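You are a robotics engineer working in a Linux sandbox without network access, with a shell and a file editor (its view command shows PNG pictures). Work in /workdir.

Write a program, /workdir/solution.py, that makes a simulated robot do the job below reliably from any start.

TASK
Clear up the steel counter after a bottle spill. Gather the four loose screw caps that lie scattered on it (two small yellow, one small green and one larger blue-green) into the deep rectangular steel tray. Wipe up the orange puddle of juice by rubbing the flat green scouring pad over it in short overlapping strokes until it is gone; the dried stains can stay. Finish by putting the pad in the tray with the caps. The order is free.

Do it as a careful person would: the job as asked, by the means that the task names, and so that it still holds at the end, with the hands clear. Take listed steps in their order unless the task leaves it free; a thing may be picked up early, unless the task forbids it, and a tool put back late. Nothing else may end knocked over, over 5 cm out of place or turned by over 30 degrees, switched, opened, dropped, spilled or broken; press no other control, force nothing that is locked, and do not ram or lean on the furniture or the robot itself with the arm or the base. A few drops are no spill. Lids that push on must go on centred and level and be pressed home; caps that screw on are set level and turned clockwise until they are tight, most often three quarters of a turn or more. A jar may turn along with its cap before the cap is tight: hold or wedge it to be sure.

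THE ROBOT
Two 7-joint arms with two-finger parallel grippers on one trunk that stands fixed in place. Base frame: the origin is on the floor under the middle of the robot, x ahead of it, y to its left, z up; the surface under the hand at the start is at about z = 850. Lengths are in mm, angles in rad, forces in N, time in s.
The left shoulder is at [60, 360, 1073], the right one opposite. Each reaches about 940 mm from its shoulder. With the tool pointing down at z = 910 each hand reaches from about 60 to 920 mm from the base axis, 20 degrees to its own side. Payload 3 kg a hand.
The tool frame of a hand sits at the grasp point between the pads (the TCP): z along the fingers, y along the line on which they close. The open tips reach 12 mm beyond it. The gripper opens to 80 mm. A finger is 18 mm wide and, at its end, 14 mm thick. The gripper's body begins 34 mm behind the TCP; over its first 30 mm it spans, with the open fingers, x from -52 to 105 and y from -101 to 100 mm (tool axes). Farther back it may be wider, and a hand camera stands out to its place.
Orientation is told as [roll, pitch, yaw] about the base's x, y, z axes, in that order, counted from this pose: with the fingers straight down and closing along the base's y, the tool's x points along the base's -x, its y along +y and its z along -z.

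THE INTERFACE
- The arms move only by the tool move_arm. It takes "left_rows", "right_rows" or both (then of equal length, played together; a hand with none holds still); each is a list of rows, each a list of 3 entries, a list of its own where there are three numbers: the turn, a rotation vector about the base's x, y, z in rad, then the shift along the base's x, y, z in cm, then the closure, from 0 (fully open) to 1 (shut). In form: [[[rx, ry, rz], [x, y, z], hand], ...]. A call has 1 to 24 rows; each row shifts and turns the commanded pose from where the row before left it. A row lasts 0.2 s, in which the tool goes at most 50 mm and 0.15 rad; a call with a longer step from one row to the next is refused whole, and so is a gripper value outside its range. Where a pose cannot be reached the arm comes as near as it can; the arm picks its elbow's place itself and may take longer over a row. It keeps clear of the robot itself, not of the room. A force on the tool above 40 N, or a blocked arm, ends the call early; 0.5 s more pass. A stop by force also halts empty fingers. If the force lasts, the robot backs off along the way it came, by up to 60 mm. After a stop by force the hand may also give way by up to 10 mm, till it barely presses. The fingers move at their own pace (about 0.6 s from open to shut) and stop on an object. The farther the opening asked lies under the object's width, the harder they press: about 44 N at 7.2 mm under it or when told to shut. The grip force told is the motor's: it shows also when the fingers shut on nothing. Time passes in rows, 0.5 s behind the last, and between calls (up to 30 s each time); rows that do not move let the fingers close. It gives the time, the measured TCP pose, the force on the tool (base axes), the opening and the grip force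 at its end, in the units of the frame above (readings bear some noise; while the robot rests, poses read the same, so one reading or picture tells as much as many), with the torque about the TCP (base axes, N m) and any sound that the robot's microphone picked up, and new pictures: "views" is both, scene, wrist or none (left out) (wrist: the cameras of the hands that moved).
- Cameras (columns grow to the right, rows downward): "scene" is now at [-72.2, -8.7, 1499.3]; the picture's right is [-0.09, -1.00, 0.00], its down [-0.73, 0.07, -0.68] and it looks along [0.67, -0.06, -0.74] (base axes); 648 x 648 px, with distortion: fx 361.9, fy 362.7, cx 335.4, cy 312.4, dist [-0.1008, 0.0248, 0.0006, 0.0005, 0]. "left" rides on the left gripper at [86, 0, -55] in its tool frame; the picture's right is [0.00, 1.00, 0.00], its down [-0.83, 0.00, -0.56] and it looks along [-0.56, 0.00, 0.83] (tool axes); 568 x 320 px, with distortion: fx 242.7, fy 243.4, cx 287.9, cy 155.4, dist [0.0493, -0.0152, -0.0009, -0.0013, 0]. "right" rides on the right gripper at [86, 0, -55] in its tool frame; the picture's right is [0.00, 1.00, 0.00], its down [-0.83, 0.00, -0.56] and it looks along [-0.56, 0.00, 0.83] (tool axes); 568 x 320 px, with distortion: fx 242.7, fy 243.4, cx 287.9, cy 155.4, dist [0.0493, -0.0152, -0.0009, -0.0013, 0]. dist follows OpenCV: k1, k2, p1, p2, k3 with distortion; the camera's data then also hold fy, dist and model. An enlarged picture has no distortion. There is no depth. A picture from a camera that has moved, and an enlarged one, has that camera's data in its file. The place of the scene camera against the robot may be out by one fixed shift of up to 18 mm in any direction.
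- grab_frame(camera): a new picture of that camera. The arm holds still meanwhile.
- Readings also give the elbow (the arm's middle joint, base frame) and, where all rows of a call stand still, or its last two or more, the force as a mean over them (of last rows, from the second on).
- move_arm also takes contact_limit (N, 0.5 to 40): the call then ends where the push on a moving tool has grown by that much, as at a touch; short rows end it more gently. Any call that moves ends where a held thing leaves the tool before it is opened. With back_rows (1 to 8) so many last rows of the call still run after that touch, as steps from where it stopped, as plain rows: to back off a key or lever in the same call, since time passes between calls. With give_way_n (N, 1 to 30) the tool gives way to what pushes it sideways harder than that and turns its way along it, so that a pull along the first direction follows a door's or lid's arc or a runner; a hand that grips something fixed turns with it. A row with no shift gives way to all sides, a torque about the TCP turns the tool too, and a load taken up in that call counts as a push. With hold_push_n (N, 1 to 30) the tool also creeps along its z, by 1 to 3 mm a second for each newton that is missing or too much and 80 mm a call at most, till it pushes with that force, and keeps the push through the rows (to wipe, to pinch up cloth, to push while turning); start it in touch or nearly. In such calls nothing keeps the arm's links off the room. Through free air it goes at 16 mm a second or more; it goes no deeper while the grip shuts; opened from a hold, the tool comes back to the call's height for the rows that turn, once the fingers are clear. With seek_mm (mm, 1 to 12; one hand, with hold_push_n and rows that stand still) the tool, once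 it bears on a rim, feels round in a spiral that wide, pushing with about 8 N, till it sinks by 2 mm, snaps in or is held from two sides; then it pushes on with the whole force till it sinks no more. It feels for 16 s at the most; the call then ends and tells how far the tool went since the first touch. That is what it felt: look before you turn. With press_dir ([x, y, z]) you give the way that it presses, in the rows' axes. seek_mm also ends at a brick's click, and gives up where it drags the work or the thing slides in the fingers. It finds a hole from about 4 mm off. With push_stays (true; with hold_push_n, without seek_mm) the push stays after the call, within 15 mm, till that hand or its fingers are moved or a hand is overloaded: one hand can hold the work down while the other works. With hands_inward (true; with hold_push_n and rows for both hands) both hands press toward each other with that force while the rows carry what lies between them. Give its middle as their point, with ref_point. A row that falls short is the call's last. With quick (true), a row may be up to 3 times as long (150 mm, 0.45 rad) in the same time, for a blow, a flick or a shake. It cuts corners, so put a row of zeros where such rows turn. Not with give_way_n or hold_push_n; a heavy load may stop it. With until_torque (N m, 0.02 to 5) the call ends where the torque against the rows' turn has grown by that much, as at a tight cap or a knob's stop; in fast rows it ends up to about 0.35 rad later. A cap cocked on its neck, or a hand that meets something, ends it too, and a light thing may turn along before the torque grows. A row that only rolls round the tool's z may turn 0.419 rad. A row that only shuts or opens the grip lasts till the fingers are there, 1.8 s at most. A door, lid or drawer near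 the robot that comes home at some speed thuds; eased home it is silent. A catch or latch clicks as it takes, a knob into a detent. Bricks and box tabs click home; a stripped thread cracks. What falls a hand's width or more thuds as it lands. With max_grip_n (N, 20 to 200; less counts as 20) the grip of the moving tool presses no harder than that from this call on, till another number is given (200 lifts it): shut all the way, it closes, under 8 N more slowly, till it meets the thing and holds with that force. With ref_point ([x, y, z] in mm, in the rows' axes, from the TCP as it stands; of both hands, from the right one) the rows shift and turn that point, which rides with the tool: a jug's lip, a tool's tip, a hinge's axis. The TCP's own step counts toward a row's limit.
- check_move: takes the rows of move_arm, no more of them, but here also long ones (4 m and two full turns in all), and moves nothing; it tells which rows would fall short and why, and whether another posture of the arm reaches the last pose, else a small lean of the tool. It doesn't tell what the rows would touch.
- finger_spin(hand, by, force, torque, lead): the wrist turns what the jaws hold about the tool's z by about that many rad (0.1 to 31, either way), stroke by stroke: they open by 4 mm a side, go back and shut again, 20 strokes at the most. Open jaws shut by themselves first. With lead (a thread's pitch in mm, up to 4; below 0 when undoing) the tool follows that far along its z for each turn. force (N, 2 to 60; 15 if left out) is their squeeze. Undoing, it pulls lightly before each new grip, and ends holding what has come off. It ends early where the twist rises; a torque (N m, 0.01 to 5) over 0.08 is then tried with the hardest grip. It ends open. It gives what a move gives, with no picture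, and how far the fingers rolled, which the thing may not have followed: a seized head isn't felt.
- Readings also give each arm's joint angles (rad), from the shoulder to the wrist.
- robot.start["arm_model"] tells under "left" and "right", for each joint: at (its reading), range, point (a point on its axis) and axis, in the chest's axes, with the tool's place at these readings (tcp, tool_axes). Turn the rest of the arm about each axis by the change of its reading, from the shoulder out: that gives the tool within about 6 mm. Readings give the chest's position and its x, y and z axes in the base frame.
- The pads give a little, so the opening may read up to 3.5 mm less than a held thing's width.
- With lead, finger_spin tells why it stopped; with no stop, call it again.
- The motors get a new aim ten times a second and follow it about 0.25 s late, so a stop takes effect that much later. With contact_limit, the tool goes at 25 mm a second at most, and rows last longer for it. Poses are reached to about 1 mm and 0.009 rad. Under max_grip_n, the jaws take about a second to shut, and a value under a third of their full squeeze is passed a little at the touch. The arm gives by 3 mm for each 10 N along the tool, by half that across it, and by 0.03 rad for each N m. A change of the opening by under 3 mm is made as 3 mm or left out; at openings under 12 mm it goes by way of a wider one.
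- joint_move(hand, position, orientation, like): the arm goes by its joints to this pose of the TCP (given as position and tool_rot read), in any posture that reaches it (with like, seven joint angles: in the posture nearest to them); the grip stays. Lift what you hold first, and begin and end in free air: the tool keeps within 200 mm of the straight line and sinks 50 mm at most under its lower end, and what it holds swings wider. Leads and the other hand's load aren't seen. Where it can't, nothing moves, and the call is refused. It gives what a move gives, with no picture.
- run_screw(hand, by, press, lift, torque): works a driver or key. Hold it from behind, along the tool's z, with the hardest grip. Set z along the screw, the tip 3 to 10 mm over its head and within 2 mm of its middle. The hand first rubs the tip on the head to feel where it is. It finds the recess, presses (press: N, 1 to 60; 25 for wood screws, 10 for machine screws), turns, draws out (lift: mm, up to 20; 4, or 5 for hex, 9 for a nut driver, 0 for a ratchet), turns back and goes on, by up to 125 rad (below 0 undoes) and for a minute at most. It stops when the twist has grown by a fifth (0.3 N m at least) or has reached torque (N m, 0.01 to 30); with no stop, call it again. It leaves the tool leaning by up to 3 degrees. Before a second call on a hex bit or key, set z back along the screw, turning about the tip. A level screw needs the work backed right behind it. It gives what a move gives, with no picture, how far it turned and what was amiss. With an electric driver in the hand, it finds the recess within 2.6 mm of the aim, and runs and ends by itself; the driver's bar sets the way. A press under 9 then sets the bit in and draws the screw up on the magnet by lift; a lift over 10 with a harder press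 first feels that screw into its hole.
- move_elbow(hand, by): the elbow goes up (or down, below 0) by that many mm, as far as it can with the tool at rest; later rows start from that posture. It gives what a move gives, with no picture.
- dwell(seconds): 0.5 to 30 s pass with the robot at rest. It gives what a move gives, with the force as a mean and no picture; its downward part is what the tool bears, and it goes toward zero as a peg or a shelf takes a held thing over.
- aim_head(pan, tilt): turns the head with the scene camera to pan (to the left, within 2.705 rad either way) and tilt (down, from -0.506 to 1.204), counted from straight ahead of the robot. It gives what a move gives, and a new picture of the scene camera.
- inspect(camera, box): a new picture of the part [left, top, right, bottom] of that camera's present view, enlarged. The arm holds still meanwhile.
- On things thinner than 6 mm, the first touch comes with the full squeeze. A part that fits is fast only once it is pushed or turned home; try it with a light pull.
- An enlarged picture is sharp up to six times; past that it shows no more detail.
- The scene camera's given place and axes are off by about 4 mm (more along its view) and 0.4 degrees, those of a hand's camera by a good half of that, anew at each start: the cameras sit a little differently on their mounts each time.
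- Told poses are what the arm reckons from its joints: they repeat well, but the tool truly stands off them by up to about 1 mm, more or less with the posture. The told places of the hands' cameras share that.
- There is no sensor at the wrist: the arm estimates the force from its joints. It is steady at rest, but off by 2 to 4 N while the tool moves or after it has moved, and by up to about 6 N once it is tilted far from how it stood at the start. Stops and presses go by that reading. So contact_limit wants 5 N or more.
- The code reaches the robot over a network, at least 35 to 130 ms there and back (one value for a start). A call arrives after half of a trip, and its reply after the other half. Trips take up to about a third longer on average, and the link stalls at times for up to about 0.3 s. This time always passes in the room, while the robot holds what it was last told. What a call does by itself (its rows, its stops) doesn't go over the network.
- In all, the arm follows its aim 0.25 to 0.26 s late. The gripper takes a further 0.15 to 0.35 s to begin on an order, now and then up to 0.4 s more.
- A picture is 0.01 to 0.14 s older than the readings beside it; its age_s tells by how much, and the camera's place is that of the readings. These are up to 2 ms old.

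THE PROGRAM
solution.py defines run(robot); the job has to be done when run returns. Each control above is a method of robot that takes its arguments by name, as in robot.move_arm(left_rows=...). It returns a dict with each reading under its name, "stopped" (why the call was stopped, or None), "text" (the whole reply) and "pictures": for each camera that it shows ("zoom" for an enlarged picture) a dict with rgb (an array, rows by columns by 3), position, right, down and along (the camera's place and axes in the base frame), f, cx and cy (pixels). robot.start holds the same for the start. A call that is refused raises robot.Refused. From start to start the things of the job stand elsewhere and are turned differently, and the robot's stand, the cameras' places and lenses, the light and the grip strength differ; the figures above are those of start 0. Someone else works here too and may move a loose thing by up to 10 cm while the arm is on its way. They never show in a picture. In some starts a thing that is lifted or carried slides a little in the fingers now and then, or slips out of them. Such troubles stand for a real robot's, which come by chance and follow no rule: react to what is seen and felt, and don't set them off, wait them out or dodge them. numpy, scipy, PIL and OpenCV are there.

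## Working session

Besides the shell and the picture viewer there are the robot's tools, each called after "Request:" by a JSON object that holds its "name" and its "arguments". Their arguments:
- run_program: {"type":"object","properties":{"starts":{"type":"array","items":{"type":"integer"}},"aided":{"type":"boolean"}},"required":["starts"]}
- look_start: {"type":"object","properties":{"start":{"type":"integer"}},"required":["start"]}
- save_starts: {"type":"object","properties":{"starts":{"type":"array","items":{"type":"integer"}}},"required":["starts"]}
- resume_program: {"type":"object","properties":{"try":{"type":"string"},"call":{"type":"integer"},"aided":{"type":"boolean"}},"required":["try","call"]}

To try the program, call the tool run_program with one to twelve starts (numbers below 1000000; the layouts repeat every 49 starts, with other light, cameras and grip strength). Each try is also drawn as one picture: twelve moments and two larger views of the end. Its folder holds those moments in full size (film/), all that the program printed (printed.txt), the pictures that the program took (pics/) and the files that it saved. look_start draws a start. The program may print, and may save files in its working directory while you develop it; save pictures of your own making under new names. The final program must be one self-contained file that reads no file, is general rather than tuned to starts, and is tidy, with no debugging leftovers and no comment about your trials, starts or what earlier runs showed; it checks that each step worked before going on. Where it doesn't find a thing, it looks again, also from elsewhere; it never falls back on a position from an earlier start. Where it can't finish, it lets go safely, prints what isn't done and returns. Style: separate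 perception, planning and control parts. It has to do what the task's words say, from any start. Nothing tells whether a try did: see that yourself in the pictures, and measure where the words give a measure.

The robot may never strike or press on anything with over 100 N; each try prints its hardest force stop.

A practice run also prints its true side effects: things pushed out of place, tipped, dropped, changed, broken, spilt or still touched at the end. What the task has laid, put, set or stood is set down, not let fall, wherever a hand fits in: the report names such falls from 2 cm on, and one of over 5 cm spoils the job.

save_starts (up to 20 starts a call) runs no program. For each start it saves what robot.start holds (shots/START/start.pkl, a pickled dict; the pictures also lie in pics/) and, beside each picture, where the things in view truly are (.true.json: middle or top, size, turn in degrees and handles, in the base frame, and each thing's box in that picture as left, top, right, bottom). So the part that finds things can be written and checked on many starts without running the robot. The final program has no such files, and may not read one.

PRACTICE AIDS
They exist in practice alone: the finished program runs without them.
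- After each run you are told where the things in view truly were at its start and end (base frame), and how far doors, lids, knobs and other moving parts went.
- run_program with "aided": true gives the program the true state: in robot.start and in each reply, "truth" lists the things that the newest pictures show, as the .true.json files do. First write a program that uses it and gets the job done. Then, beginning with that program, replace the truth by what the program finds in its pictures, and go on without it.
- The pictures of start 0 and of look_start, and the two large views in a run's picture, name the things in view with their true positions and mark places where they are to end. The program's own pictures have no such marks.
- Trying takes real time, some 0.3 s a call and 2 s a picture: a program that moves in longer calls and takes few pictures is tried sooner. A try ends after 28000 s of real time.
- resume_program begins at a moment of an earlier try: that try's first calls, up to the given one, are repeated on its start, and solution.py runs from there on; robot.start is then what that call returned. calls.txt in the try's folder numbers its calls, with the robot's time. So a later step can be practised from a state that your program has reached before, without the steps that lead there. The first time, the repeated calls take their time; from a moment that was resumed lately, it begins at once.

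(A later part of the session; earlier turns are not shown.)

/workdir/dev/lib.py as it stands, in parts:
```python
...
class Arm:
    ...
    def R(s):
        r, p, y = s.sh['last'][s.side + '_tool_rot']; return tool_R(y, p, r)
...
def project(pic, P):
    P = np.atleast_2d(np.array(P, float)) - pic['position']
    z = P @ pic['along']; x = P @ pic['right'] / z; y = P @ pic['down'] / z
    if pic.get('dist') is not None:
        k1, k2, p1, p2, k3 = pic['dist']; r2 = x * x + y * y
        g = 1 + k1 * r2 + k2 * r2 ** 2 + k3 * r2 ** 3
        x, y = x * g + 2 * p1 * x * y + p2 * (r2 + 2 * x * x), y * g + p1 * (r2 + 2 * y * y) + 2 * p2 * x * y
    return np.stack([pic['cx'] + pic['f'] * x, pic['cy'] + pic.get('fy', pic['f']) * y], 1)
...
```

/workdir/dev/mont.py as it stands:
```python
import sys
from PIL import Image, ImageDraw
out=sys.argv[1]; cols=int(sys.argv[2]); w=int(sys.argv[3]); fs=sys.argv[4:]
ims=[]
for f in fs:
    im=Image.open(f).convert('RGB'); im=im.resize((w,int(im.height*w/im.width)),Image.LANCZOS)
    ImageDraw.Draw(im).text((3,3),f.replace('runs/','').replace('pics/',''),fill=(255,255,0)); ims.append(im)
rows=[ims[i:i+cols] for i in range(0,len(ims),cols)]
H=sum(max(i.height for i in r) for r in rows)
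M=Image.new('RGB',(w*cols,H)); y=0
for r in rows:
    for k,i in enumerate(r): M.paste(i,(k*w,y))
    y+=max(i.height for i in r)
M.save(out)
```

```bash
cd /workdir; D=$(ls -d runs/* | tail -1); cut -c1-260 $D/printed.txt;  python3 dev/mont.py dev/a.png 4 480 $D/pics/*zoom*.png; python3 dev/mont.py dev/b.png 4 480 $(ls $D/pics/*left*.png | tail -n +2)
```

```text
===== mid long 80 5N
t=1.8 left p=[ 559.8  169.7 1000.1] rot=[0.0, 0.002, 0.0] F=[-0.4 -0.4 -0.7] M=[0.0, -0.04, 0.07] w=80.0 g=0.0 stop=None
PAD {'name': 'scouring pad', 'centre': [600.0, 170.0, 855.0], 'corners': [[658.0, 104.0, 855.0], [638.0, 249.0, 855.0], [542.0, 236.0, 855.0], [563.0, 91.0, 855.0]], 'top_z': 859.0}
t=3.0 left p=[600.2 169.9 890.4] rot=[0.002, 0.002, 0.141] F=[ 0.7 -1.9 -1.2] M=[0.17, 0.12, 0.03] w=80.0 g=0.1 stop=None
t=5.4 left p=[600.1 169.7 871.1] rot=[0.002, 0.0, 0.139] F=[-0.7  1.1 -0.2] M=[-0.1, -0.06, -0.03] w=80.0 g=0.0 stop=stopped in row 9 (left hand): the force on the tool changed by as much as was asked; the commanded pose now lies on the row's line, as far alon
t=7.2 left p=[600.7 169.5 869.3] rot=[0.002, -0.002, 0.141] F=[-1.2  0.6  4.7] M=[0.0, -0.03, 0.06] w=80.0 g=0.0 stop=None
t=13.8 left p=[600.8 169.8 868.8] rot=[-0.004, -0.005, 0.141] F=[ 0.6 -0.4  5. ] M=[0.1, -0.04, 0.04] w=0.0 g=2.4 stop=None
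t=15.7 left p=[600.8 169.8 868.8] rot=[-0.004, -0.005, 0.141] F=[ 0.7 -0.4  5. ] M=[0.1, -0.05, 0.05] w=0.0 g=1.7 stop=None
t=18.0 left p=[600.7 170.1 946.3] rot=[-0.004, -0.002, 0.141] F=[ 0.5 -0.6 -2.5] M=[0.18, -0.01, -0.37] w=0.0 g=0.0 stop=None
[{'name': 'scouring pad', 'centre': [601.0, 169.0, 855.0], 'corners': [[659.0, 103.0, 855.0], [639.0, 248.0, 855.0], [543.0, 235.0, 855.0], [563.0, 89.0, 855.0]], 'top_z': 859.0}]
t=20.7 left p=[600.7 170.2 946. ] rot=[-0.004, -0.002, 0.141] F=[ 0.6 -0.6 -2.4] M=[0.18, 0.0, -0.39] w=0.0 g=0.0 stop=None
t=22.4 left p=[600.4 170.2 885.2] rot=[-0.004, -0.002, 0.141] F=[-0.2 -1.1 -0.4] M=[0.07, -0.12, -0.18] w=0.0 g=0.1 stop=None
t=24.9 left p=[600.5 170.2 885.3] rot=[-0.004, -0.002, 0.141] F=[-0.2 -0.8 -0.6] M=[0.03, -0.13, -0.2] w=80.0 g=0.0 stop=None
t=25.9 left p=[600.  170.6 965.8] rot=[-0.004, -0.002, 0.141] F=[ 0.4 -1.1 -0.5] M=[0.09, -0.11, -0.03] w=80.0 g=0.1 stop=None
===== mid short 70 10N
t=27.0 left p=[560.2 169.3 999.7] rot=[0.002, 0.0, 0.002] F=[ 1.7 -1.6 -0.7] M=[0.09, 0.12, -0.07] w=80.0 g=0.0 stop=None
PAD {'name': 'scouring pad', 'centre': [601.0, 169.0, 855.0], 'corners': [[659.0, 103.0, 855.0], [639.0, 248.0, 855.0], [543.0, 235.0, 855.0], [563.0, 89.0, 855.0]], 'top_z': 859.0}
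t=29.8 left p=[601.1 168.7 889.3] rot=[-0.002, -0.002, -1.442] F=[ 0.5 -0.7 -0.2] M=[-0.09, -0.04, 0.02] w=70.0 g=0.0 stop=None
t=32.5 left p=[601.8 167.5 869.9] rot=[-0.002, -0.002, -1.429] F=[ 0.7 -1.6  2.9] M=[0.2, 0.11, 0.0] w=70.0 g=0.2 stop=stopped in row 10 (left hand): the force on the tool changed by as much as was asked; the commanded pose now lies on the row's line, as far a
t=34.4 left p=[601.7 168.  867.1] rot=[0.002, -0.004, -1.429] F=[ 0.3 -0.7  8.9] M=[0.05, 0.12, 0.05] w=70.0 g=0.1 stop=None
t=41.0 left p=[602.3 168.1 867.3] rot=[0.008, -0.002, -1.431] F=[ 0.5  0.3 10. ] M=[0.01, 0.1, -0.07] w=6.4 g=18.2 stop=None
t=42.8 left p=[602.3 168.1 867.3] rot=[0.008, -0.002, -1.431] F=[ 0.6  0.2 10. ] M=[0.01, 0.1, -0.06] w=6.4 g=17.7 stop=None
t=45.1 left p=[600.8 168.2 941.8] rot=[0.002, 0.0, -1.431] F=[ 0.2 -1.7 -2.2] M=[0.15, -0.08, -0.33] w=6.0 g=16.3 stop=None
[{'name': 'scouring pad', 'centre': [601.0, 169.0, 930.0], 'corners': [[650.0, 112.0, 916.0], [630.0, 239.0, 917.0], [552.0, 227.0, 918.0], [572.0, 99.0, 916.0]], 'top_z': 955.0}]
t=47.7 left p=[600.8 168.3 941.5] rot=[0.002, 0.0, -1.431] F=[ 0.2 -1.7 -2.2] M=[0.15, -0.08, -0.33] w=6.0 g=16.6 stop=None
t=49.3 left p=[601.2 168.2 884.9] rot=[0.0, 0.0, -1.431] F=[ 1.2 -0.5  1.2] M=[0.09, 0.09, 0.14] w=6.0 g=16.7 stop=None
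t=51.5 left p=[601.  168.2 884.7] rot=[0.0, 0.0, -1.431] F=[ 1.3 -0.6  1.1] M=[0.08, 0.09, 0.14] w=80.0 g=0.0 stop=None
t=52.5 left p=[601.3 168.5 965.4] rot=[0.002, 0.0, -1.429] F=[ 0.6 -1.5 -0.2] M=[0.24, 0.04, -0.12] w=80.0 g=0.1 stop=None
===== edge long
t=55.4 left p=[559.3 169.5 999.9] rot=[-0.002, 0.0, 0.002] F=[ 1.2 -0.3 -0.7] M=[0.07, -0.03, -0.12] w=80.0 g=0.0 stop=None
PAD {'name': 'scouring pad', 'centre': [601.0, 166.0, 855.0], 'corners': [[659.0, 100.0, 855.0], [639.0, 245.0, 855.0], [543.0, 232.0, 855.0], [563.0, 86.0, 855.0]], 'top_z': 859.0}
t=56.6 left p=[594.5 213.1 889.4] rot=[-0.105, 0.004, 0.127] F=[-0.1  1.  -0.9] M=[-0.11, -0.1, -0.09] w=70.0 g=0.1 stop=None
t=59.2 left p=[594.2 213.1 867. ] rot=[-0.103, 0.002, 0.136] F=[ 0.  -0.6  0.2] M=[0.24, -0.08, 0.11] w=70.0 g=0.1 stop=stopped in row 10 (left hand): the force on the tool changed by as much as was asked; the commanded pose now lies on the row's line, as far 
t=61.0 left p=[594.4 213.  866.6] rot=[-0.096, 0.0, 0.138] F=[-0.9 -0.4  6.7] M=[0.54, 0.11, 0.19] w=70.0 g=0.0 stop=None
t=67.6 left p=[596.  210.8 864.8] rot=[-0.11, -0.012, 0.142] F=[ 1.  -4.3  9.3] M=[-0.02, -0.01, -0.05] w=7.6 g=7.8 stop=None
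t=69.4 left p=[595.3 211.  864.9] rot=[-0.11, -0.012, 0.142] F=[ 0.7 -4.7  7.9] M=[0.02, -0.08, 0.01] w=7.6 g=8.0 stop=None
t=71.7 left p=[594.  213.2 940.9] rot=[-0.103, -0.007, 0.141] F=[ 0.3 -1.1 -1. ] M=[0.15, -0.08, -0.23] w=7.2 g=6.5 stop=None
[{'name': 'scouring pad', 'centre': [596.0, 198.0, 910.0], 'corners': [[648.0, 166.0, 857.0], [628.0, 248.0, 937.0], [552.0, 237.0, 941.0], [552.0, 155.0, 857.0]], 'top_z': 959.0}]
t=74.4 left p=[594.  213.1 940.6] rot=[-0.103, -0.007, 0.141] F=[ 0.4 -1.2 -1.1] M=[0.17, -0.07, -0.23] w=7.2 g=5.9 stop=None
t=75.9 left p=[594.5 212.3 885.3] rot=[-0.103, -0.007, 0.141] F=[ 0.3 -0.4 -0.3] M=[0.11, -0.22, 0.19] w=7.2 g=5.8 stop=None
t=78.9 left p=[594.2 212.6 885.1] rot=[-0.103, -0.007, 0.14] F=[0.9 0.6 0.3] M=[0.07, -0.19, 0.14] w=80.0 g=0.0 stop=None
t=80.0 left p=[594.1 213.1 964.7] rot=[-0.103, -0.007, 0.141] F=[-0.1 -0.9  0. ] M=[0.07, -0.08, -0.04] w=80.0 g=0.0 stop=None
===== corner
t=81.0 left p=[559.5 169.8 999.7] rot=[-0.002, 0.003, 0.001] F=[ 2.3  0.3 -1. ] M=[-0.13, 0.47, -0.17] w=80.0 g=0.1 stop=None
PAD {'name': 'scouring pad', 'centre': [602.0, 149.0, 855.0], 'corners': [[659.0, 82.0, 855.0], [641.0, 227.0, 855.0], [545.0, 215.0, 855.0], [564.0, 70.0, 855.0]], 'top_z': 859.0}
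t=82.6 left p=[565.6 198.9 890.9] rot=[0.002, -0.002, -0.662] F=[-0.4 -1.1  1.1] M=[-0.13, -0.05, 0.05] w=80.0 g=0.1 stop=None
t=85.5 left p=[565.9 198.7 862.1] rot=[0.002, -0.002, -0.658] F=[ 1.6 -1.6  0.2] M=[0.19, 0.21, 0.09] w=80.0 g=0.1 stop=stopped in row 11 (left hand): the force on the tool changed by as much as was asked; the commanded pose now lies on the row's line, as far 
t=86.3 left p=[565.7 198.9 863.6] rot=[0.002, -0.002, -0.658] F=[ 1.4 -0.4 -0.7] M=[0.04, 0.15, -0.02] w=80.0 g=0.0 stop=None
t=93.3 left p=[565.8 198.9 863.8] rot=[-0.002, 0.004, -0.658] F=[ 1.1 -0.3 -0.7] M=[-0.07, 0.05, -0.13] w=4.4 g=13.1 stop=None
t=95.8 left p=[566.1 199.  943.9] rot=[-0.002, 0.004, -0.658] F=[ 0.6 -1.6 -0.5] M=[0.12, 0.07, -0.06] w=4.4 g=13.0 stop=None
[{'name': 'scouring pad', 'centre': [606.0, 156.0, 938.0], 'corners': [[668.0, 97.0, 933.0], [623.0, 213.0, 923.0], [543.0, 216.0, 945.0], [583.0, 99.0, 891.0]], 'top_z': 969.0}]
t=98.4 left p=[566.1 199.  943.8] rot=[-0.002, 0.004, -0.658] F=[ 0.7 -1.5 -0.6] M=[0.11, 0.08, -0.07] w=4.4 g=13.7 stop=None
t=100.0 left p=[566.3 198.9 884.5] rot=[-0.002, 0.005, -0.658] F=[ 1.  -1.   0.3] M=[0.07, 0.03, 0.07] w=4.4 g=13.2 stop=None
t=102.4 left p=[566.1 199.1 884.3] rot=[-0.002, 0.005, -0.658] F=[ 2.1 -1.5  1. ] M=[0.12, 0.12, 0.09] w=79.6 g=0.0 stop=None
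t=103.4 left p=[566.5 199.4 964.6] rot=[-0.002, 0.004, -0.658] F=[ 0.1 -0.8 -2. ] M=[0.04, -0.11, -0.13] w=79.6 g=0.0 stop=None
```

View /workdir/dev/a.png

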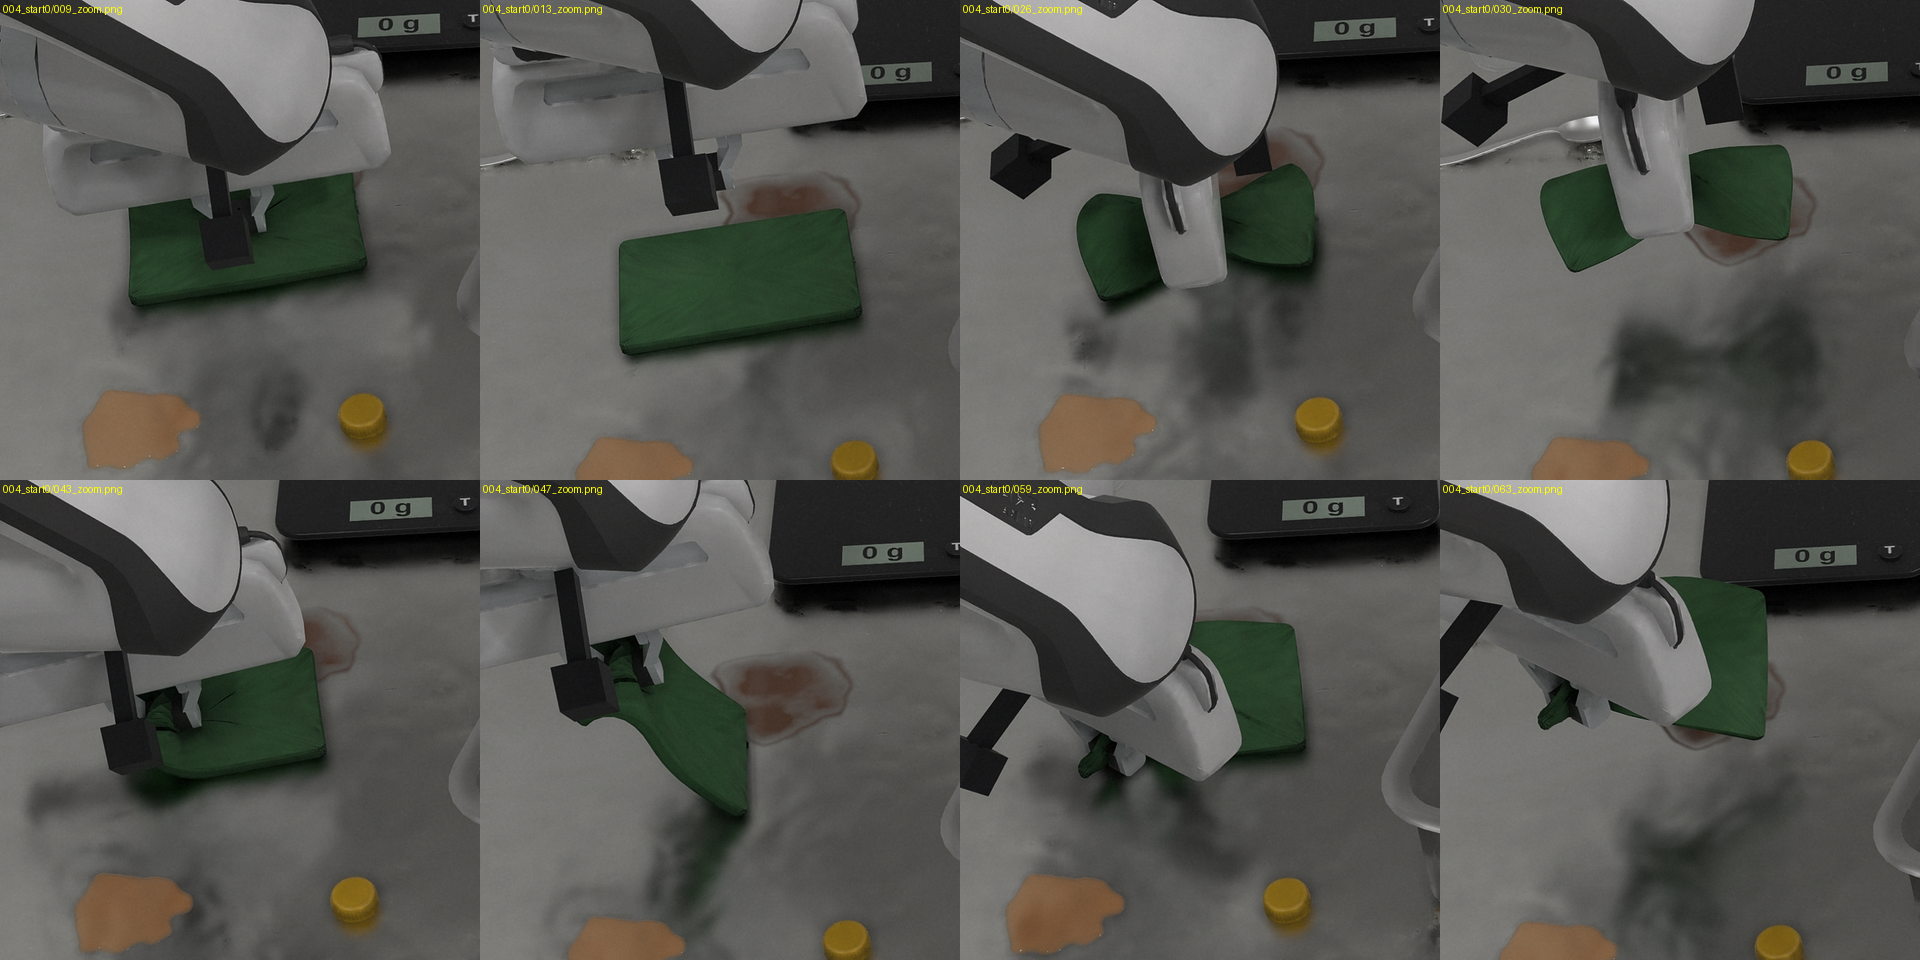

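View /workdir/dev/b.png

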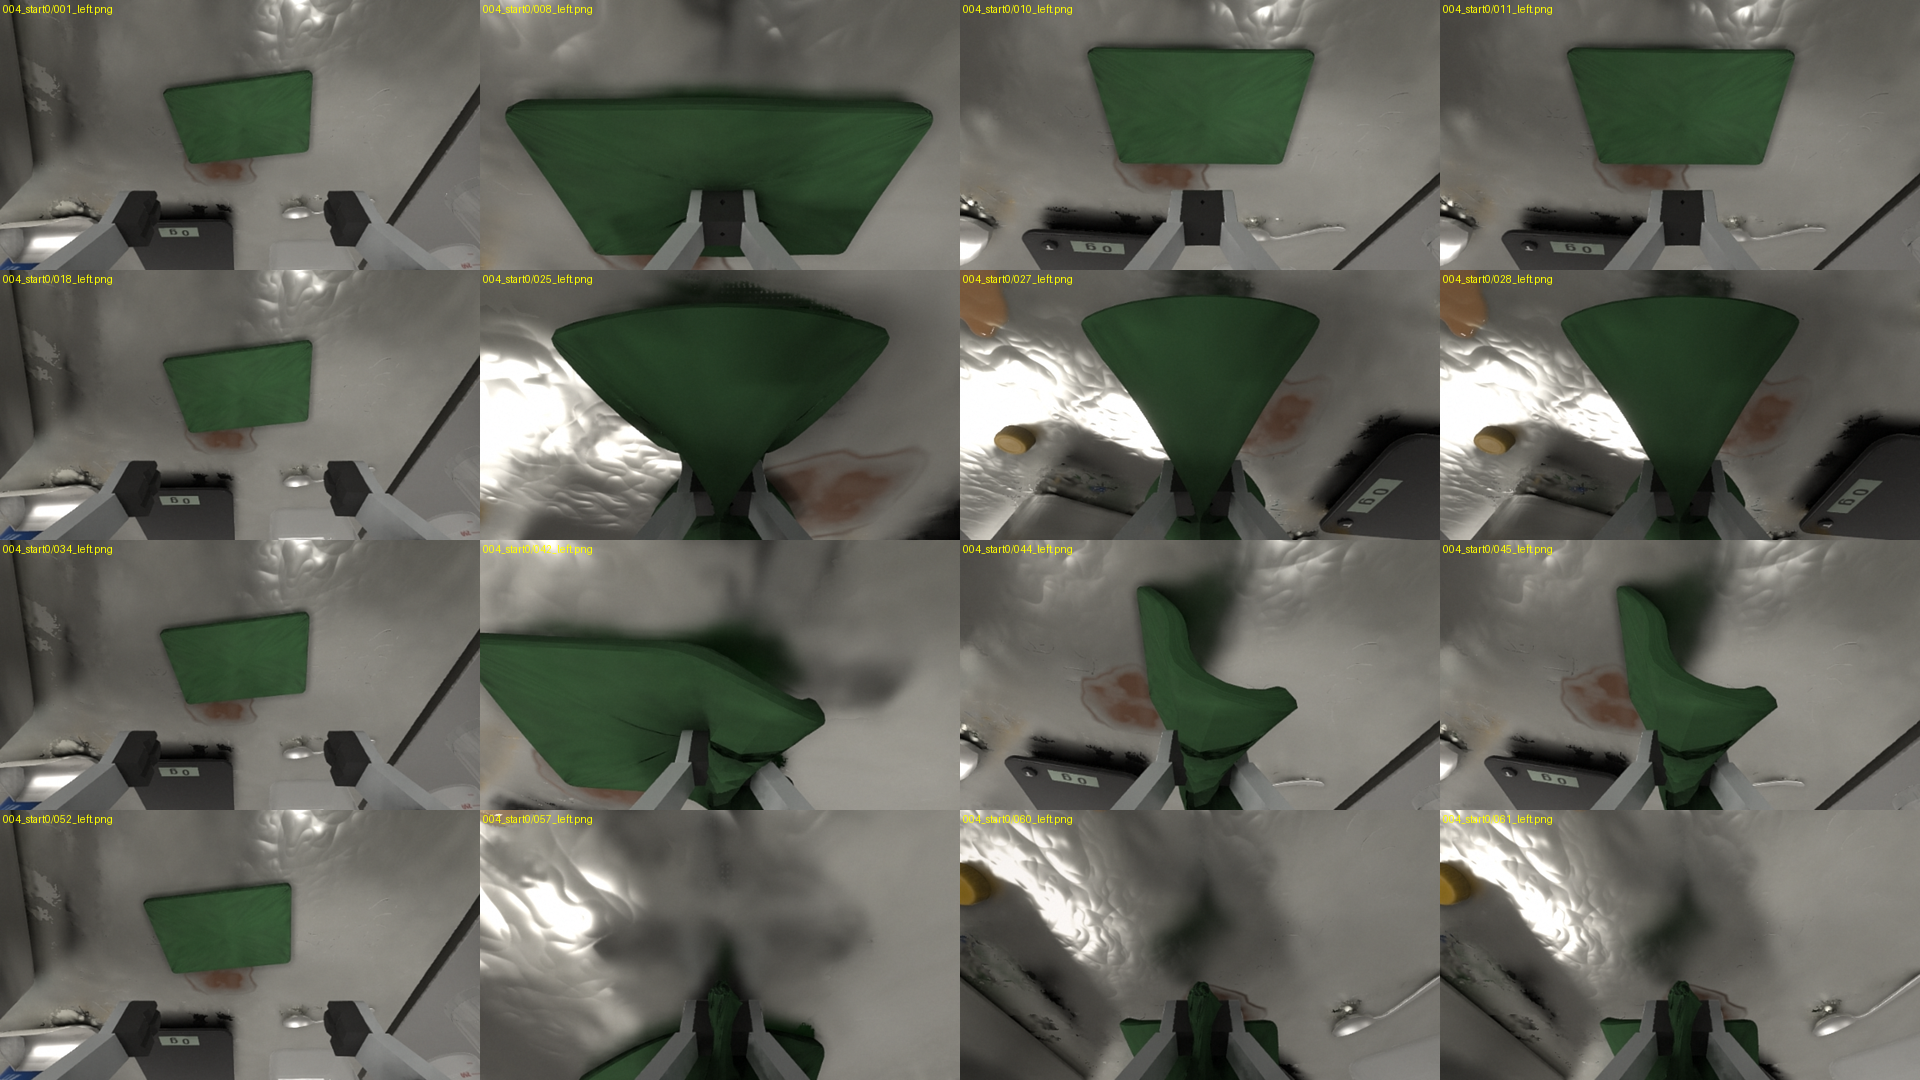

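```bash
cd /workdir; ls runs; ls -la --time-style=full-iso runs/004_start0 runs/004_start0/pics | head -60; cat runs/004_start0/pics/009_zoom.json
```

```text
003_start0
004_start0
runs/004_start0:
total 1092
drwxr-xr-x 4 agent agent    4096 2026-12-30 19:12:52.995308377 +0000 .
drwxr-xr-x 4 agent agent    4096 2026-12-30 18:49:13.231256486 +0000 ..
-rw-r--r-- 1 agent agent     951 1970-01-01 00:00:00.000000000 +0000 calls.txt
drwxr-xr-x 2 agent agent    4096 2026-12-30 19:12:52.983308377 +0000 film
-rw-r--r-- 1 agent agent 1080558 1970-01-01 00:00:00.000000000 +0000 film.png
drwxr-xr-x 2 agent agent    4096 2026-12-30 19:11:51.401706514 +0000 pics
-rw-r--r-- 1 agent agent    7508 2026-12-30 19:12:41.776817761 +0000 printed.txt
-rw-r--r-- 1 agent agent    4572 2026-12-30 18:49:13.238729327 +0000 solution.py

runs/004_start0/pics:
total 8460
drwxr-xr-x 2 agent agent   4096 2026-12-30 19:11:51.401706514 +0000 .
drwxr-xr-x 4 agent agent   4096 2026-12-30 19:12:52.995308377 +0000 ..
-rw-r--r-- 1 agent agent    271 1970-01-01 00:00:00.000000000 +0000 000_left.json
-rw-r--r-- 1 agent agent 225346 1970-01-01 00:00:00.000000000 +0000 000_left.png
-rw-r--r-- 1 agent agent    274 1970-01-01 00:00:00.000000000 +0000 000_right.json
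-rw-r--r-- 1 agent agent 243991 1970-01-01 00:00:00.000000000 +0000 000_right.png
-rw-r--r-- 1 agent agent    274 1970-01-01 00:00:00.000000000 +0000 000_scene.json
-rw-r--r-- 1 agent agent 581113 1970-01-01 00:00:00.000000000 +0000 000_scene.png
-rw-r--r-- 1 agent agent    268 1970-01-01 00:00:00.000000000 +0000 001_left.json
-rw-r--r-- 1 agent agent 203149 1970-01-01 00:00:00.000000000 +0000 001_left.png
-rw-r--r-- 1 agent agent    276 1970-01-01 00:00:00.000000000 +0000 008_left.json
-rw-r--r-- 1 agent agent 187752 1970-01-01 00:00:00.000000000 +0000 008_left.png
-rw-r--r-- 1 agent agent    197 1970-01-01 00:00:00.000000000 +0000 009_zoom.json
-rw-r--r-- 1 agent agent 522984 1970-01-01 00:00:00.000000000 +0000 009_zoom.png
-rw-r--r-- 1 agent agent    275 1970-01-01 00:00:00.000000000 +0000 010_left.json
-rw-r--r-- 1 agent agent 198244 1970-01-01 00:00:00.000000000 +0000 010_left.png
-rw-r--r-- 1 agent agent    277 1970-01-01 00:00:00.000000000 +0000 011_left.json
-rw-r--r-- 1 agent agent 196656 1970-01-01 00:00:00.000000000 +0000 011_left.png
-rw-r--r-- 1 agent agent    197 1970-01-01 00:00:00.000000000 +0000 013_zoom.json
-rw-r--r-- 1 agent agent 519239 1970-01-01 00:00:00.000000000 +0000 013_zoom.png
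-rw-r--r-- 1 agent agent    271 1970-01-01 00:00:00.000000000 +0000 018_left.json
-rw-r--r-- 1 agent agent 203518 1970-01-01 00:00:00.000000000 +0000 018_left.png
-rw-r--r-- 1 agent agent    275 1970-01-01 00:00:00.000000000 +0000 025_left.json
-rw-r--r-- 1 agent agent 202765 1970-01-01 00:00:00.000000000 +0000 025_left.png
-rw-r--r-- 1 agent agent    201 1970-01-01 00:00:00.000000000 +0000 026_zoom.json
-rw-r--r-- 1 agent agent 526974 1970-01-01 00:00:00.000000000 +0000 026_zoom.png
-rw-r--r-- 1 agent agent    274 1970-01-01 00:00:00.000000000 +0000 027_left.json
-rw-r--r-- 1 agent agent 212838 1970-01-01 00:00:00.000000000 +0000 027_left.png
-rw-r--r-- 1 agent agent    276 1970-01-01 00:00:00.000000000 +0000 028_left.json
-rw-r--r-- 1 agent agent 212647 1970-01-01 00:00:00.000000000 +0000 028_left.png
-rw-r--r-- 1 agent agent    197 1970-01-01 00:00:00.000000000 +0000 030_zoom.json
-rw-r--r-- 1 agent agent 524740 1970-01-01 00:00:00.000000000 +0000 030_zoom.png
-rw-r--r-- 1 agent agent    275 1970-01-01 00:00:00.000000000 +0000 034_left.json
-rw-r--r-- 1 agent agent 202675 1970-01-01 00:00:00.000000000 +0000 034_left.png
-rw-r--r-- 1 agent agent    277 1970-01-01 00:00:00.000000000 +0000 042_left.json
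-rw-r--r-- 1 agent agent 192470 1970-01-01 00:00:00.000000000 +0000 042_left.png
-rw-r--r-- 1 agent agent    201 1970-01-01 00:00:00.000000000 +0000 043_zoom.json
-rw-r--r-- 1 agent agent 523024 1970-01-01 00:00:00.000000000 +0000 043_zoom.png
-rw-r--r-- 1 agent agent    276 1970-01-01 00:00:00.000000000 +0000 044_left.json
-rw-r--r-- 1 agent agent 203000 1970-01-01 00:00:00.000000000 +0000 044_left.png
-rw-r--r-- 1 agent agent    277 1970-01-01 00:00:00.000000000 +0000 045_left.json
-rw-r--r-- 1 agent agent 202727 1970-01-01 00:00:00.000000000 +0000 045_left.png
-rw-r--r-- 1 agent agent    196 1970-01-01 00:00:00.000000000 +0000 047_zoom.json
-rw-r--r-- 1 agent agent 520811 1970-01-01 00:00:00.000000000 +0000 047_zoom.png
-rw-r--r-- 1 agent agent    274 1970-01-01 00:00:00.000000000 +0000 052_left.json
-rw-r--r-- 1 agent agent 204050 1970-01-01 00:00:00.000000000 +0000 052_left.png
-rw-r--r-- 1 agent agent    277 1970-01-01 00:00:00.000000000 +0000 057_left.json
{"position": [-72.4, -8.7, 1499.3], "right": [-0.0942, -0.9956, 0.0], "down": [-0.7343, 0.0695, -0.6753], "along": [0.6723, -0.0636, -0.7376], "f": 1895.2, "cx": 833.5, "cy": 423.0, "age_s": 0.081}
```

```bash
cd /workdir; cat > dev/data.py <<'E'
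import json,pickle,glob,os
import numpy as np, cv2
from PIL import Image
def load(s):
    d=pickle.load(open(f'/workdir/shots/{s}/start.pkl','rb'))
    T={}
    for c in ['scene','left','right']:
        for t in json.load(open(f'/workdir/shots/{s}/pics/000_{c}.true.json'))['things']:
            T[(t['name'],tuple(t['centre']))]=t
    return d,list(T.values())
def starts(): return sorted(int(os.path.basename(p)) for p in glob.glob('/workdir/shots/*'))
def loadpic(path):
    j=json.load(open(path[:-4]+'.json'))
    for k in ('position','right','down','along','dist'):
        if k in j: j[k]=np.array(j[k],float)
    j['rgb']=np.array(Image.open(path).convert('RGB'))
    return j
def tray(T): return [t for t in T if t['name']=='steel pan'][0]
def caps(T): return [t for t in T if t['name']=='lid' and t['centre'][2]<900]
E
cat > dev/t1.py <<'E'
import sys; sys.path.insert(0,'dev')
from data import *; from lib import *
out=[]
for s in starts():
    d,T=load(s); t=tray(T); a=np.radians(t['yaw']); R=np.array([[np.cos(a),np.sin(a)],[-np.sin(a),np.cos(a)]])
    ds=[]
    for c in sorted(caps(T),key=lambda c:c['centre'][0]):
        q=np.abs(R@(np.array(c['centre'][:2])-t['centre'][:2]))-[162.5,132.5]
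        ds.append(round(np.linalg.norm(np.maximum(q,0))+min(q.max(),0)))
    print(s,ds,'left reach',round(np.hypot(t['centre'][0]-60,t['centre'][1]-360)),end=' | ')
    if s<12:
        u,v=np.meshgrid(np.arange(-230,230),np.arange(-200,200))
        P=np.stack([t['centre'][0]+u*np.cos(a)-v*np.sin(a),t['centre'][1]+u*np.sin(a)+v*np.cos(a),np.full(u.shape,950.)],-1).reshape(-1,3)
        pic=d['pictures']['scene']; uv=project(pic,P).astype(np.float32).reshape(400,460,2)
        im=cv2.remap(pic['rgb'],uv[...,0],uv[...,1],cv2.INTER_CUBIC)
        im=cv2.convertScaleAbs(im,alpha=1.5)
        for x,y in [(-162,-132),(162,-132),(162,132),(-162,132)]: cv2.circle(im,(230+x,200+y),2,(255,0,0),-1)
        out.append(im)
M=np.vstack([np.hstack(out[i:i+4]) for i in range(0,12,4)])
Image.fromarray(M).save('dev/a.png')
E
python3 dev/t1.py
```

```text
0 [89, 157, 54, 126] left reach 681 | 1 [36, 178, 46, 188] left reach 654 | 2 [97, 117, 111, 123] left reach 783 | 3 [108, 106, 122, 112] left reach 680 | 4 [42, 176, 54, 166] left reach 607 | 5 [149, 76, 130, 92] left reach 718 | 6 [102, 107, 123, 104] left reach 758 | 7 [73, 136, 56, 93] left reach 660 | 8 [101, 180, 36, 150] left reach 671 | 9 [55, 104, 65, 106] left reach 643 | 10 [124, 91, 131, 105] left reach 719 | 11 [175, 56, 173, 62] left reach 811 | 12 [144, 72, 152, 83] left reach 722 | 13 [103, 126, 100, 134] left reach 770 | 14 [131, 82, 145, 89] left reach 762 | 15 [71, 65, 103, 53] left reach 720 | 16 [135, 81, 138, 98] left reach 718 | 17 [140, 122, 61, 78] left reach 754 | 18 [165, 50, 165, 70] left reach 782 | 19 [152, 59, 170, 60] left reach 754 | 20 [57, 175, 50, 157] left reach 738 | 21 [132, 84, 137, 99] left reach 677 | 22 [162, 52, 156, 77] left reach 734 | 23 [102, 78, 91, 80] left reach 740 | 24 [114, 102, 122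, 113] left reach 703 | 25 [174, 41, 172, 63] left reach 684 | 26 [61, 155, 62, 173] left reach 651 | 27 [122, 34, 128, 48] left reach 660 | 28 [87, 59, 71, 95] left reach 698 | 29 [179, 37, 184, 52] left reach 702 | 
```

View /workdir/dev/a.png

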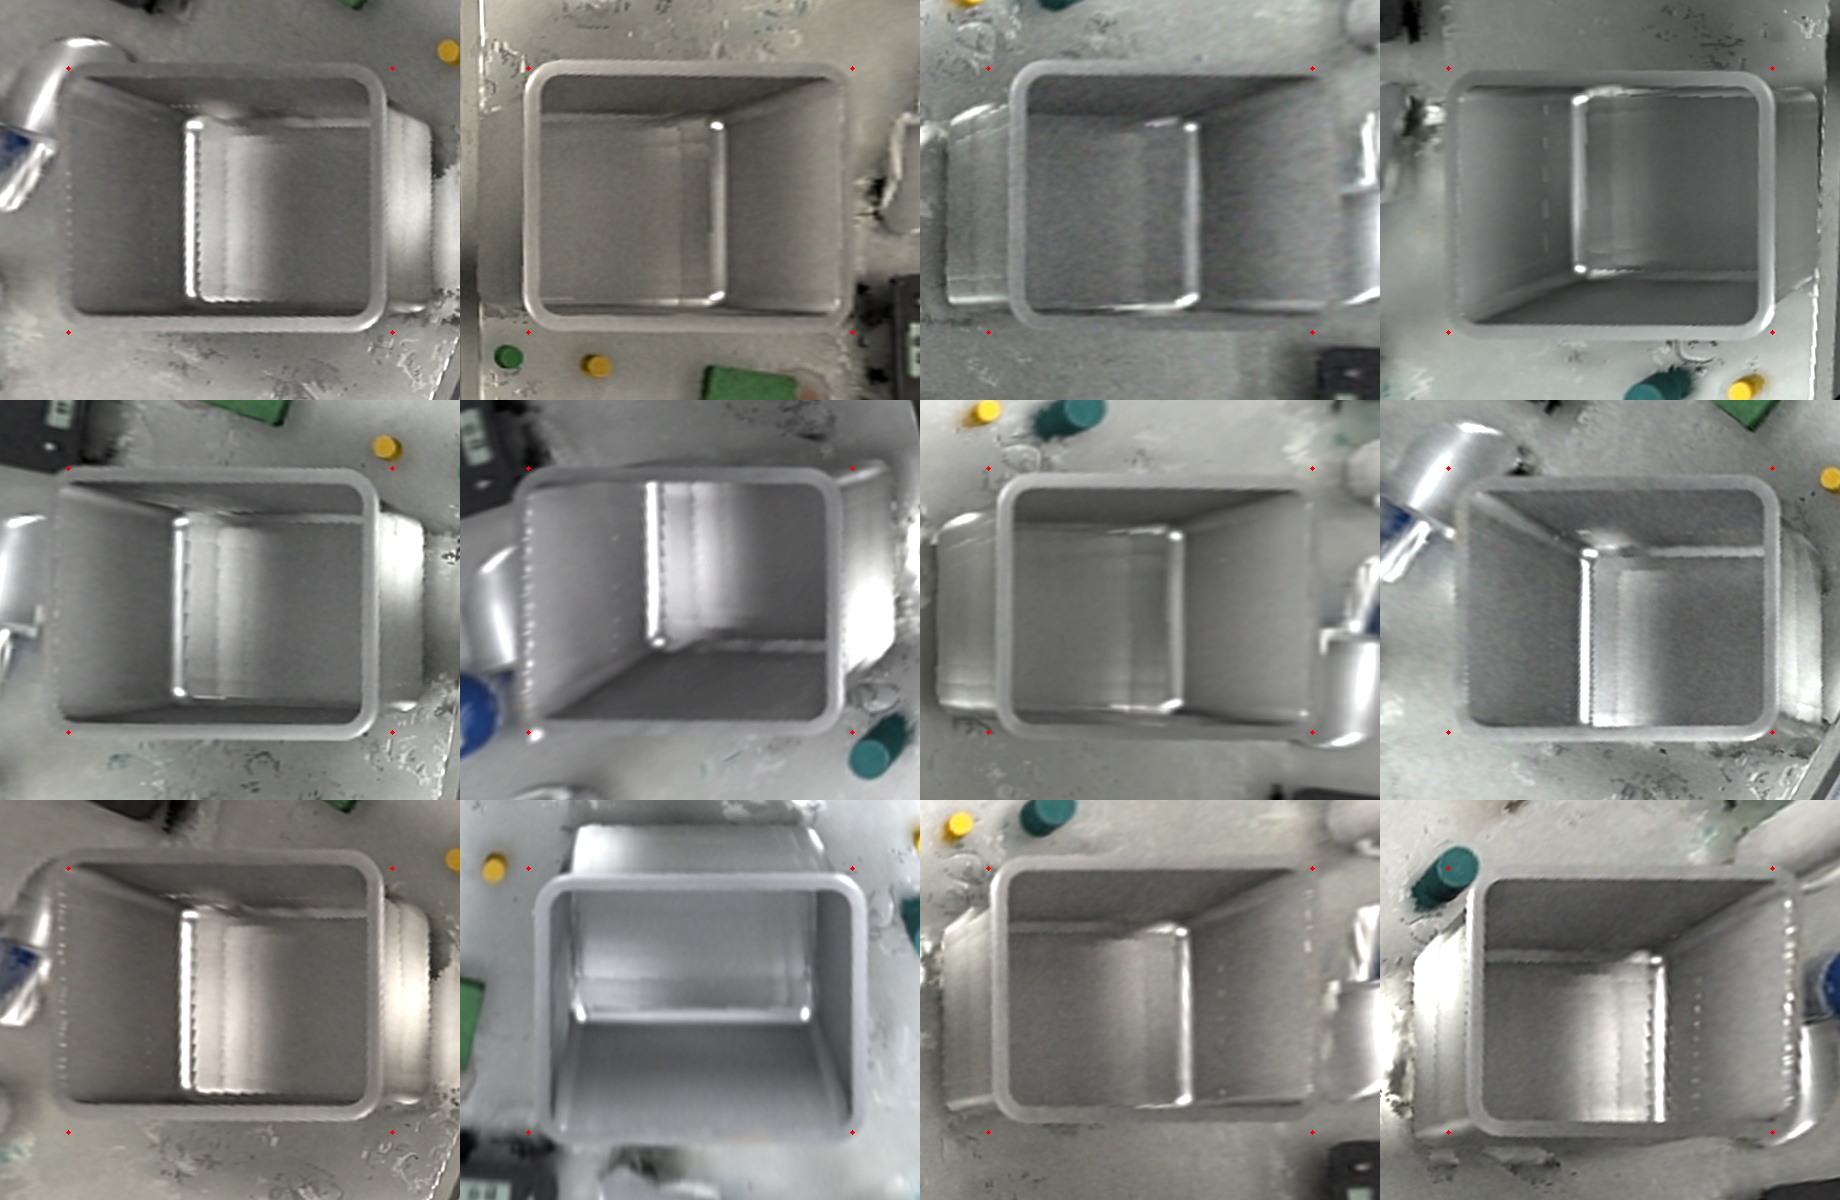

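```bash
cd /workdir; cat > dev/t2.py <<'E'
import sys; sys.path.insert(0,'dev')
from data import *; from lib import *
from collections import defaultdict
S=defaultdict(list)
for s in starts():
    d,T=load(s)
    cs=sorted(caps(T),key=lambda c:c['centre'][0])
    pts={'green':cs[0]['centre'],'y1':cs[1]['centre'],'y2':cs[2]['centre'],'teal':cs[3]['centre']}
    pad=[t for t in T if t['name']=='scouring pad'][0]; pts['pad']=pad['centre']
    for cam,pic in d['pictures'].items():
        f=pic['rgb'].astype(np.float32)/255
        hsv=cv2.cvtColor(f,cv2.COLOR_RGB2HSV); g=(hsv[...,1]<0.25)&(hsv[...,2]>0.2)&(hsv[...,2]<0.9)
        m=np.median(f[g]/f[g].mean(1,keepdims=True),0); S['cast'].append([*m,np.median(hsv[...,2][g])])
        hsv=cv2.cvtColor(cv2.GaussianBlur(f/m,(0,0),0.7),cv2.COLOR_RGB2HSV)
        for n,p in pts.items():
            u,v=project(pic,p)[0].round().astype(int)
            if not(10<u<f.shape[1]-10 and 10<v<f.shape[0]-10) or (np.array(p)-pic['position'])@pic['along']<0: continue
            w=hsv[v-9:v+10,u-9:u+10].reshape(-1,3); w=w[np.argsort(-w[:,1])[:40]]
            if w[:,1].mean()>0.2: S[n].append(np.median(w,0))
        if cam=='scene':
            o=((hsv[...,0]>10)&(hsv[...,0]<36)&(hsv[...,1]>0.25)).astype(np.uint8)
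            n,lab,st,ce=cv2.connectedComponentsWithStats(o)
            for i in range(1,n):
                if st[i,4]>60:
                    x=(ce[i,0]-pic['cx'])/pic['f']; y=(ce[i,1]-pic['cy'])/pic['fy']; r=pic['along']+x*pic['right']+y*pic['down']
                    P=pic['position']+r*(850-pic['position'][2])/r[2]
                    if s<12: print(s,P[:2].round(),st[i,4],np.median(hsv[lab==i],0).round(2))
np.set_printoptions(precision=2,suppress=True)
for n,v in S.items(): v=np.array(v); print(n,len(v),v.min(0),np.median(v,0),v.max(0))
E
python3 dev/t2.py
```

```text
0 [ 613. -561.] 497 [32.29  0.43  0.55]
0 [693. 148.] 98 [21.17  0.32  0.27]
0 [458. 221.] 409 [29.15  0.41  0.46]
1 [782. 145.] 66 [22.09  0.32  0.29]
1 [ 693. -566.] 439 [32.72  0.42  0.57]
1 [547. 221.] 310 [29.02  0.4   0.52]
2 [ 798. -580.] 316 [31.88  0.43  0.54]
2 [ 732. -526.] 94 [31.66  0.32  0.37]
2 [574. 216.] 313 [28.76  0.4   0.51]
3 [ 660. -562.] 535 [32.31  0.43  0.56]
3 [727. 142.] 102 [21.12  0.32  0.28]
3 [495. 218.] 426 [28.93  0.4   0.5 ]
4 [701. 194.] 75 [21.76  0.31  0.33]
4 [ 614. -521.] 445 [32.51  0.43  0.58]
4 [464. 268.] 322 [29.05  0.4   0.54]
5 [ 687. -497.] 438 [32.43  0.43  0.54]
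5 [559. 276.] 255 [28.7   0.4   0.49]
6 [ 729. -553.] 326 [31.48  0.43  0.54]
6 [557. 225.] 244 [29.07  0.4   0.51]
7 [715. 190.] 82 [22.27  0.31  0.35]
7 [ 644. -509.] 491 [31.99  0.43  0.61]
7 [487. 265.] 335 [28.91  0.4   0.54]
8 [ 601. -557.] 442 [32.02  0.44  0.52]
8 [701. 158.] 91 [20.86  0.32  0.25]
8 [465. 232.] 362 [28.99  0.4   0.47]
9 [742. 188.] 64 [21.08  0.3   0.33]
9 [ 649. -526.] 442 [32.65  0.42  0.65]
9 [508. 264.] 294 [29.3   0.39  0.6 ]
10 [ 662. -569.] 442 [32.37  0.43  0.56]
10 [690. 134.] 88 [21.84  0.32  0.32]
10 [ 606. -515.] 106 [31.73  0.33  0.37]
10 [458. 212.] 378 [29.08  0.4   0.54]
11 [ 666. -611.] 448 [32.1   0.44  0.54]
11 [753. 105.] 89 [20.95  0.32  0.3 ]
11 [516. 181.] 366 [28.8   0.4   0.49]
cast 90 [0.96 0.99 0.9  0.34] [1.01 1.01 0.98 0.45] [1.1  1.03 1.04 0.55]
green 34 [121.83   0.43   0.17] [125.28   0.48   0.27] [127.29   0.51   0.38]
y1 37 [41.83  0.54  0.46] [44.29  0.76  0.68] [45.67  0.79  0.87]
y2 56 [42.26  0.68  0.3 ] [43.51  0.78  0.53] [45.31  0.84  0.71]
teal 50 [177.57   0.22   0.12] [181.01   0.51   0.27] [184.12   0.59   0.36]
pad 79 [122.47   0.38   0.22] [125.45   0.39   0.29] [128.47   0.42   0.37]
```

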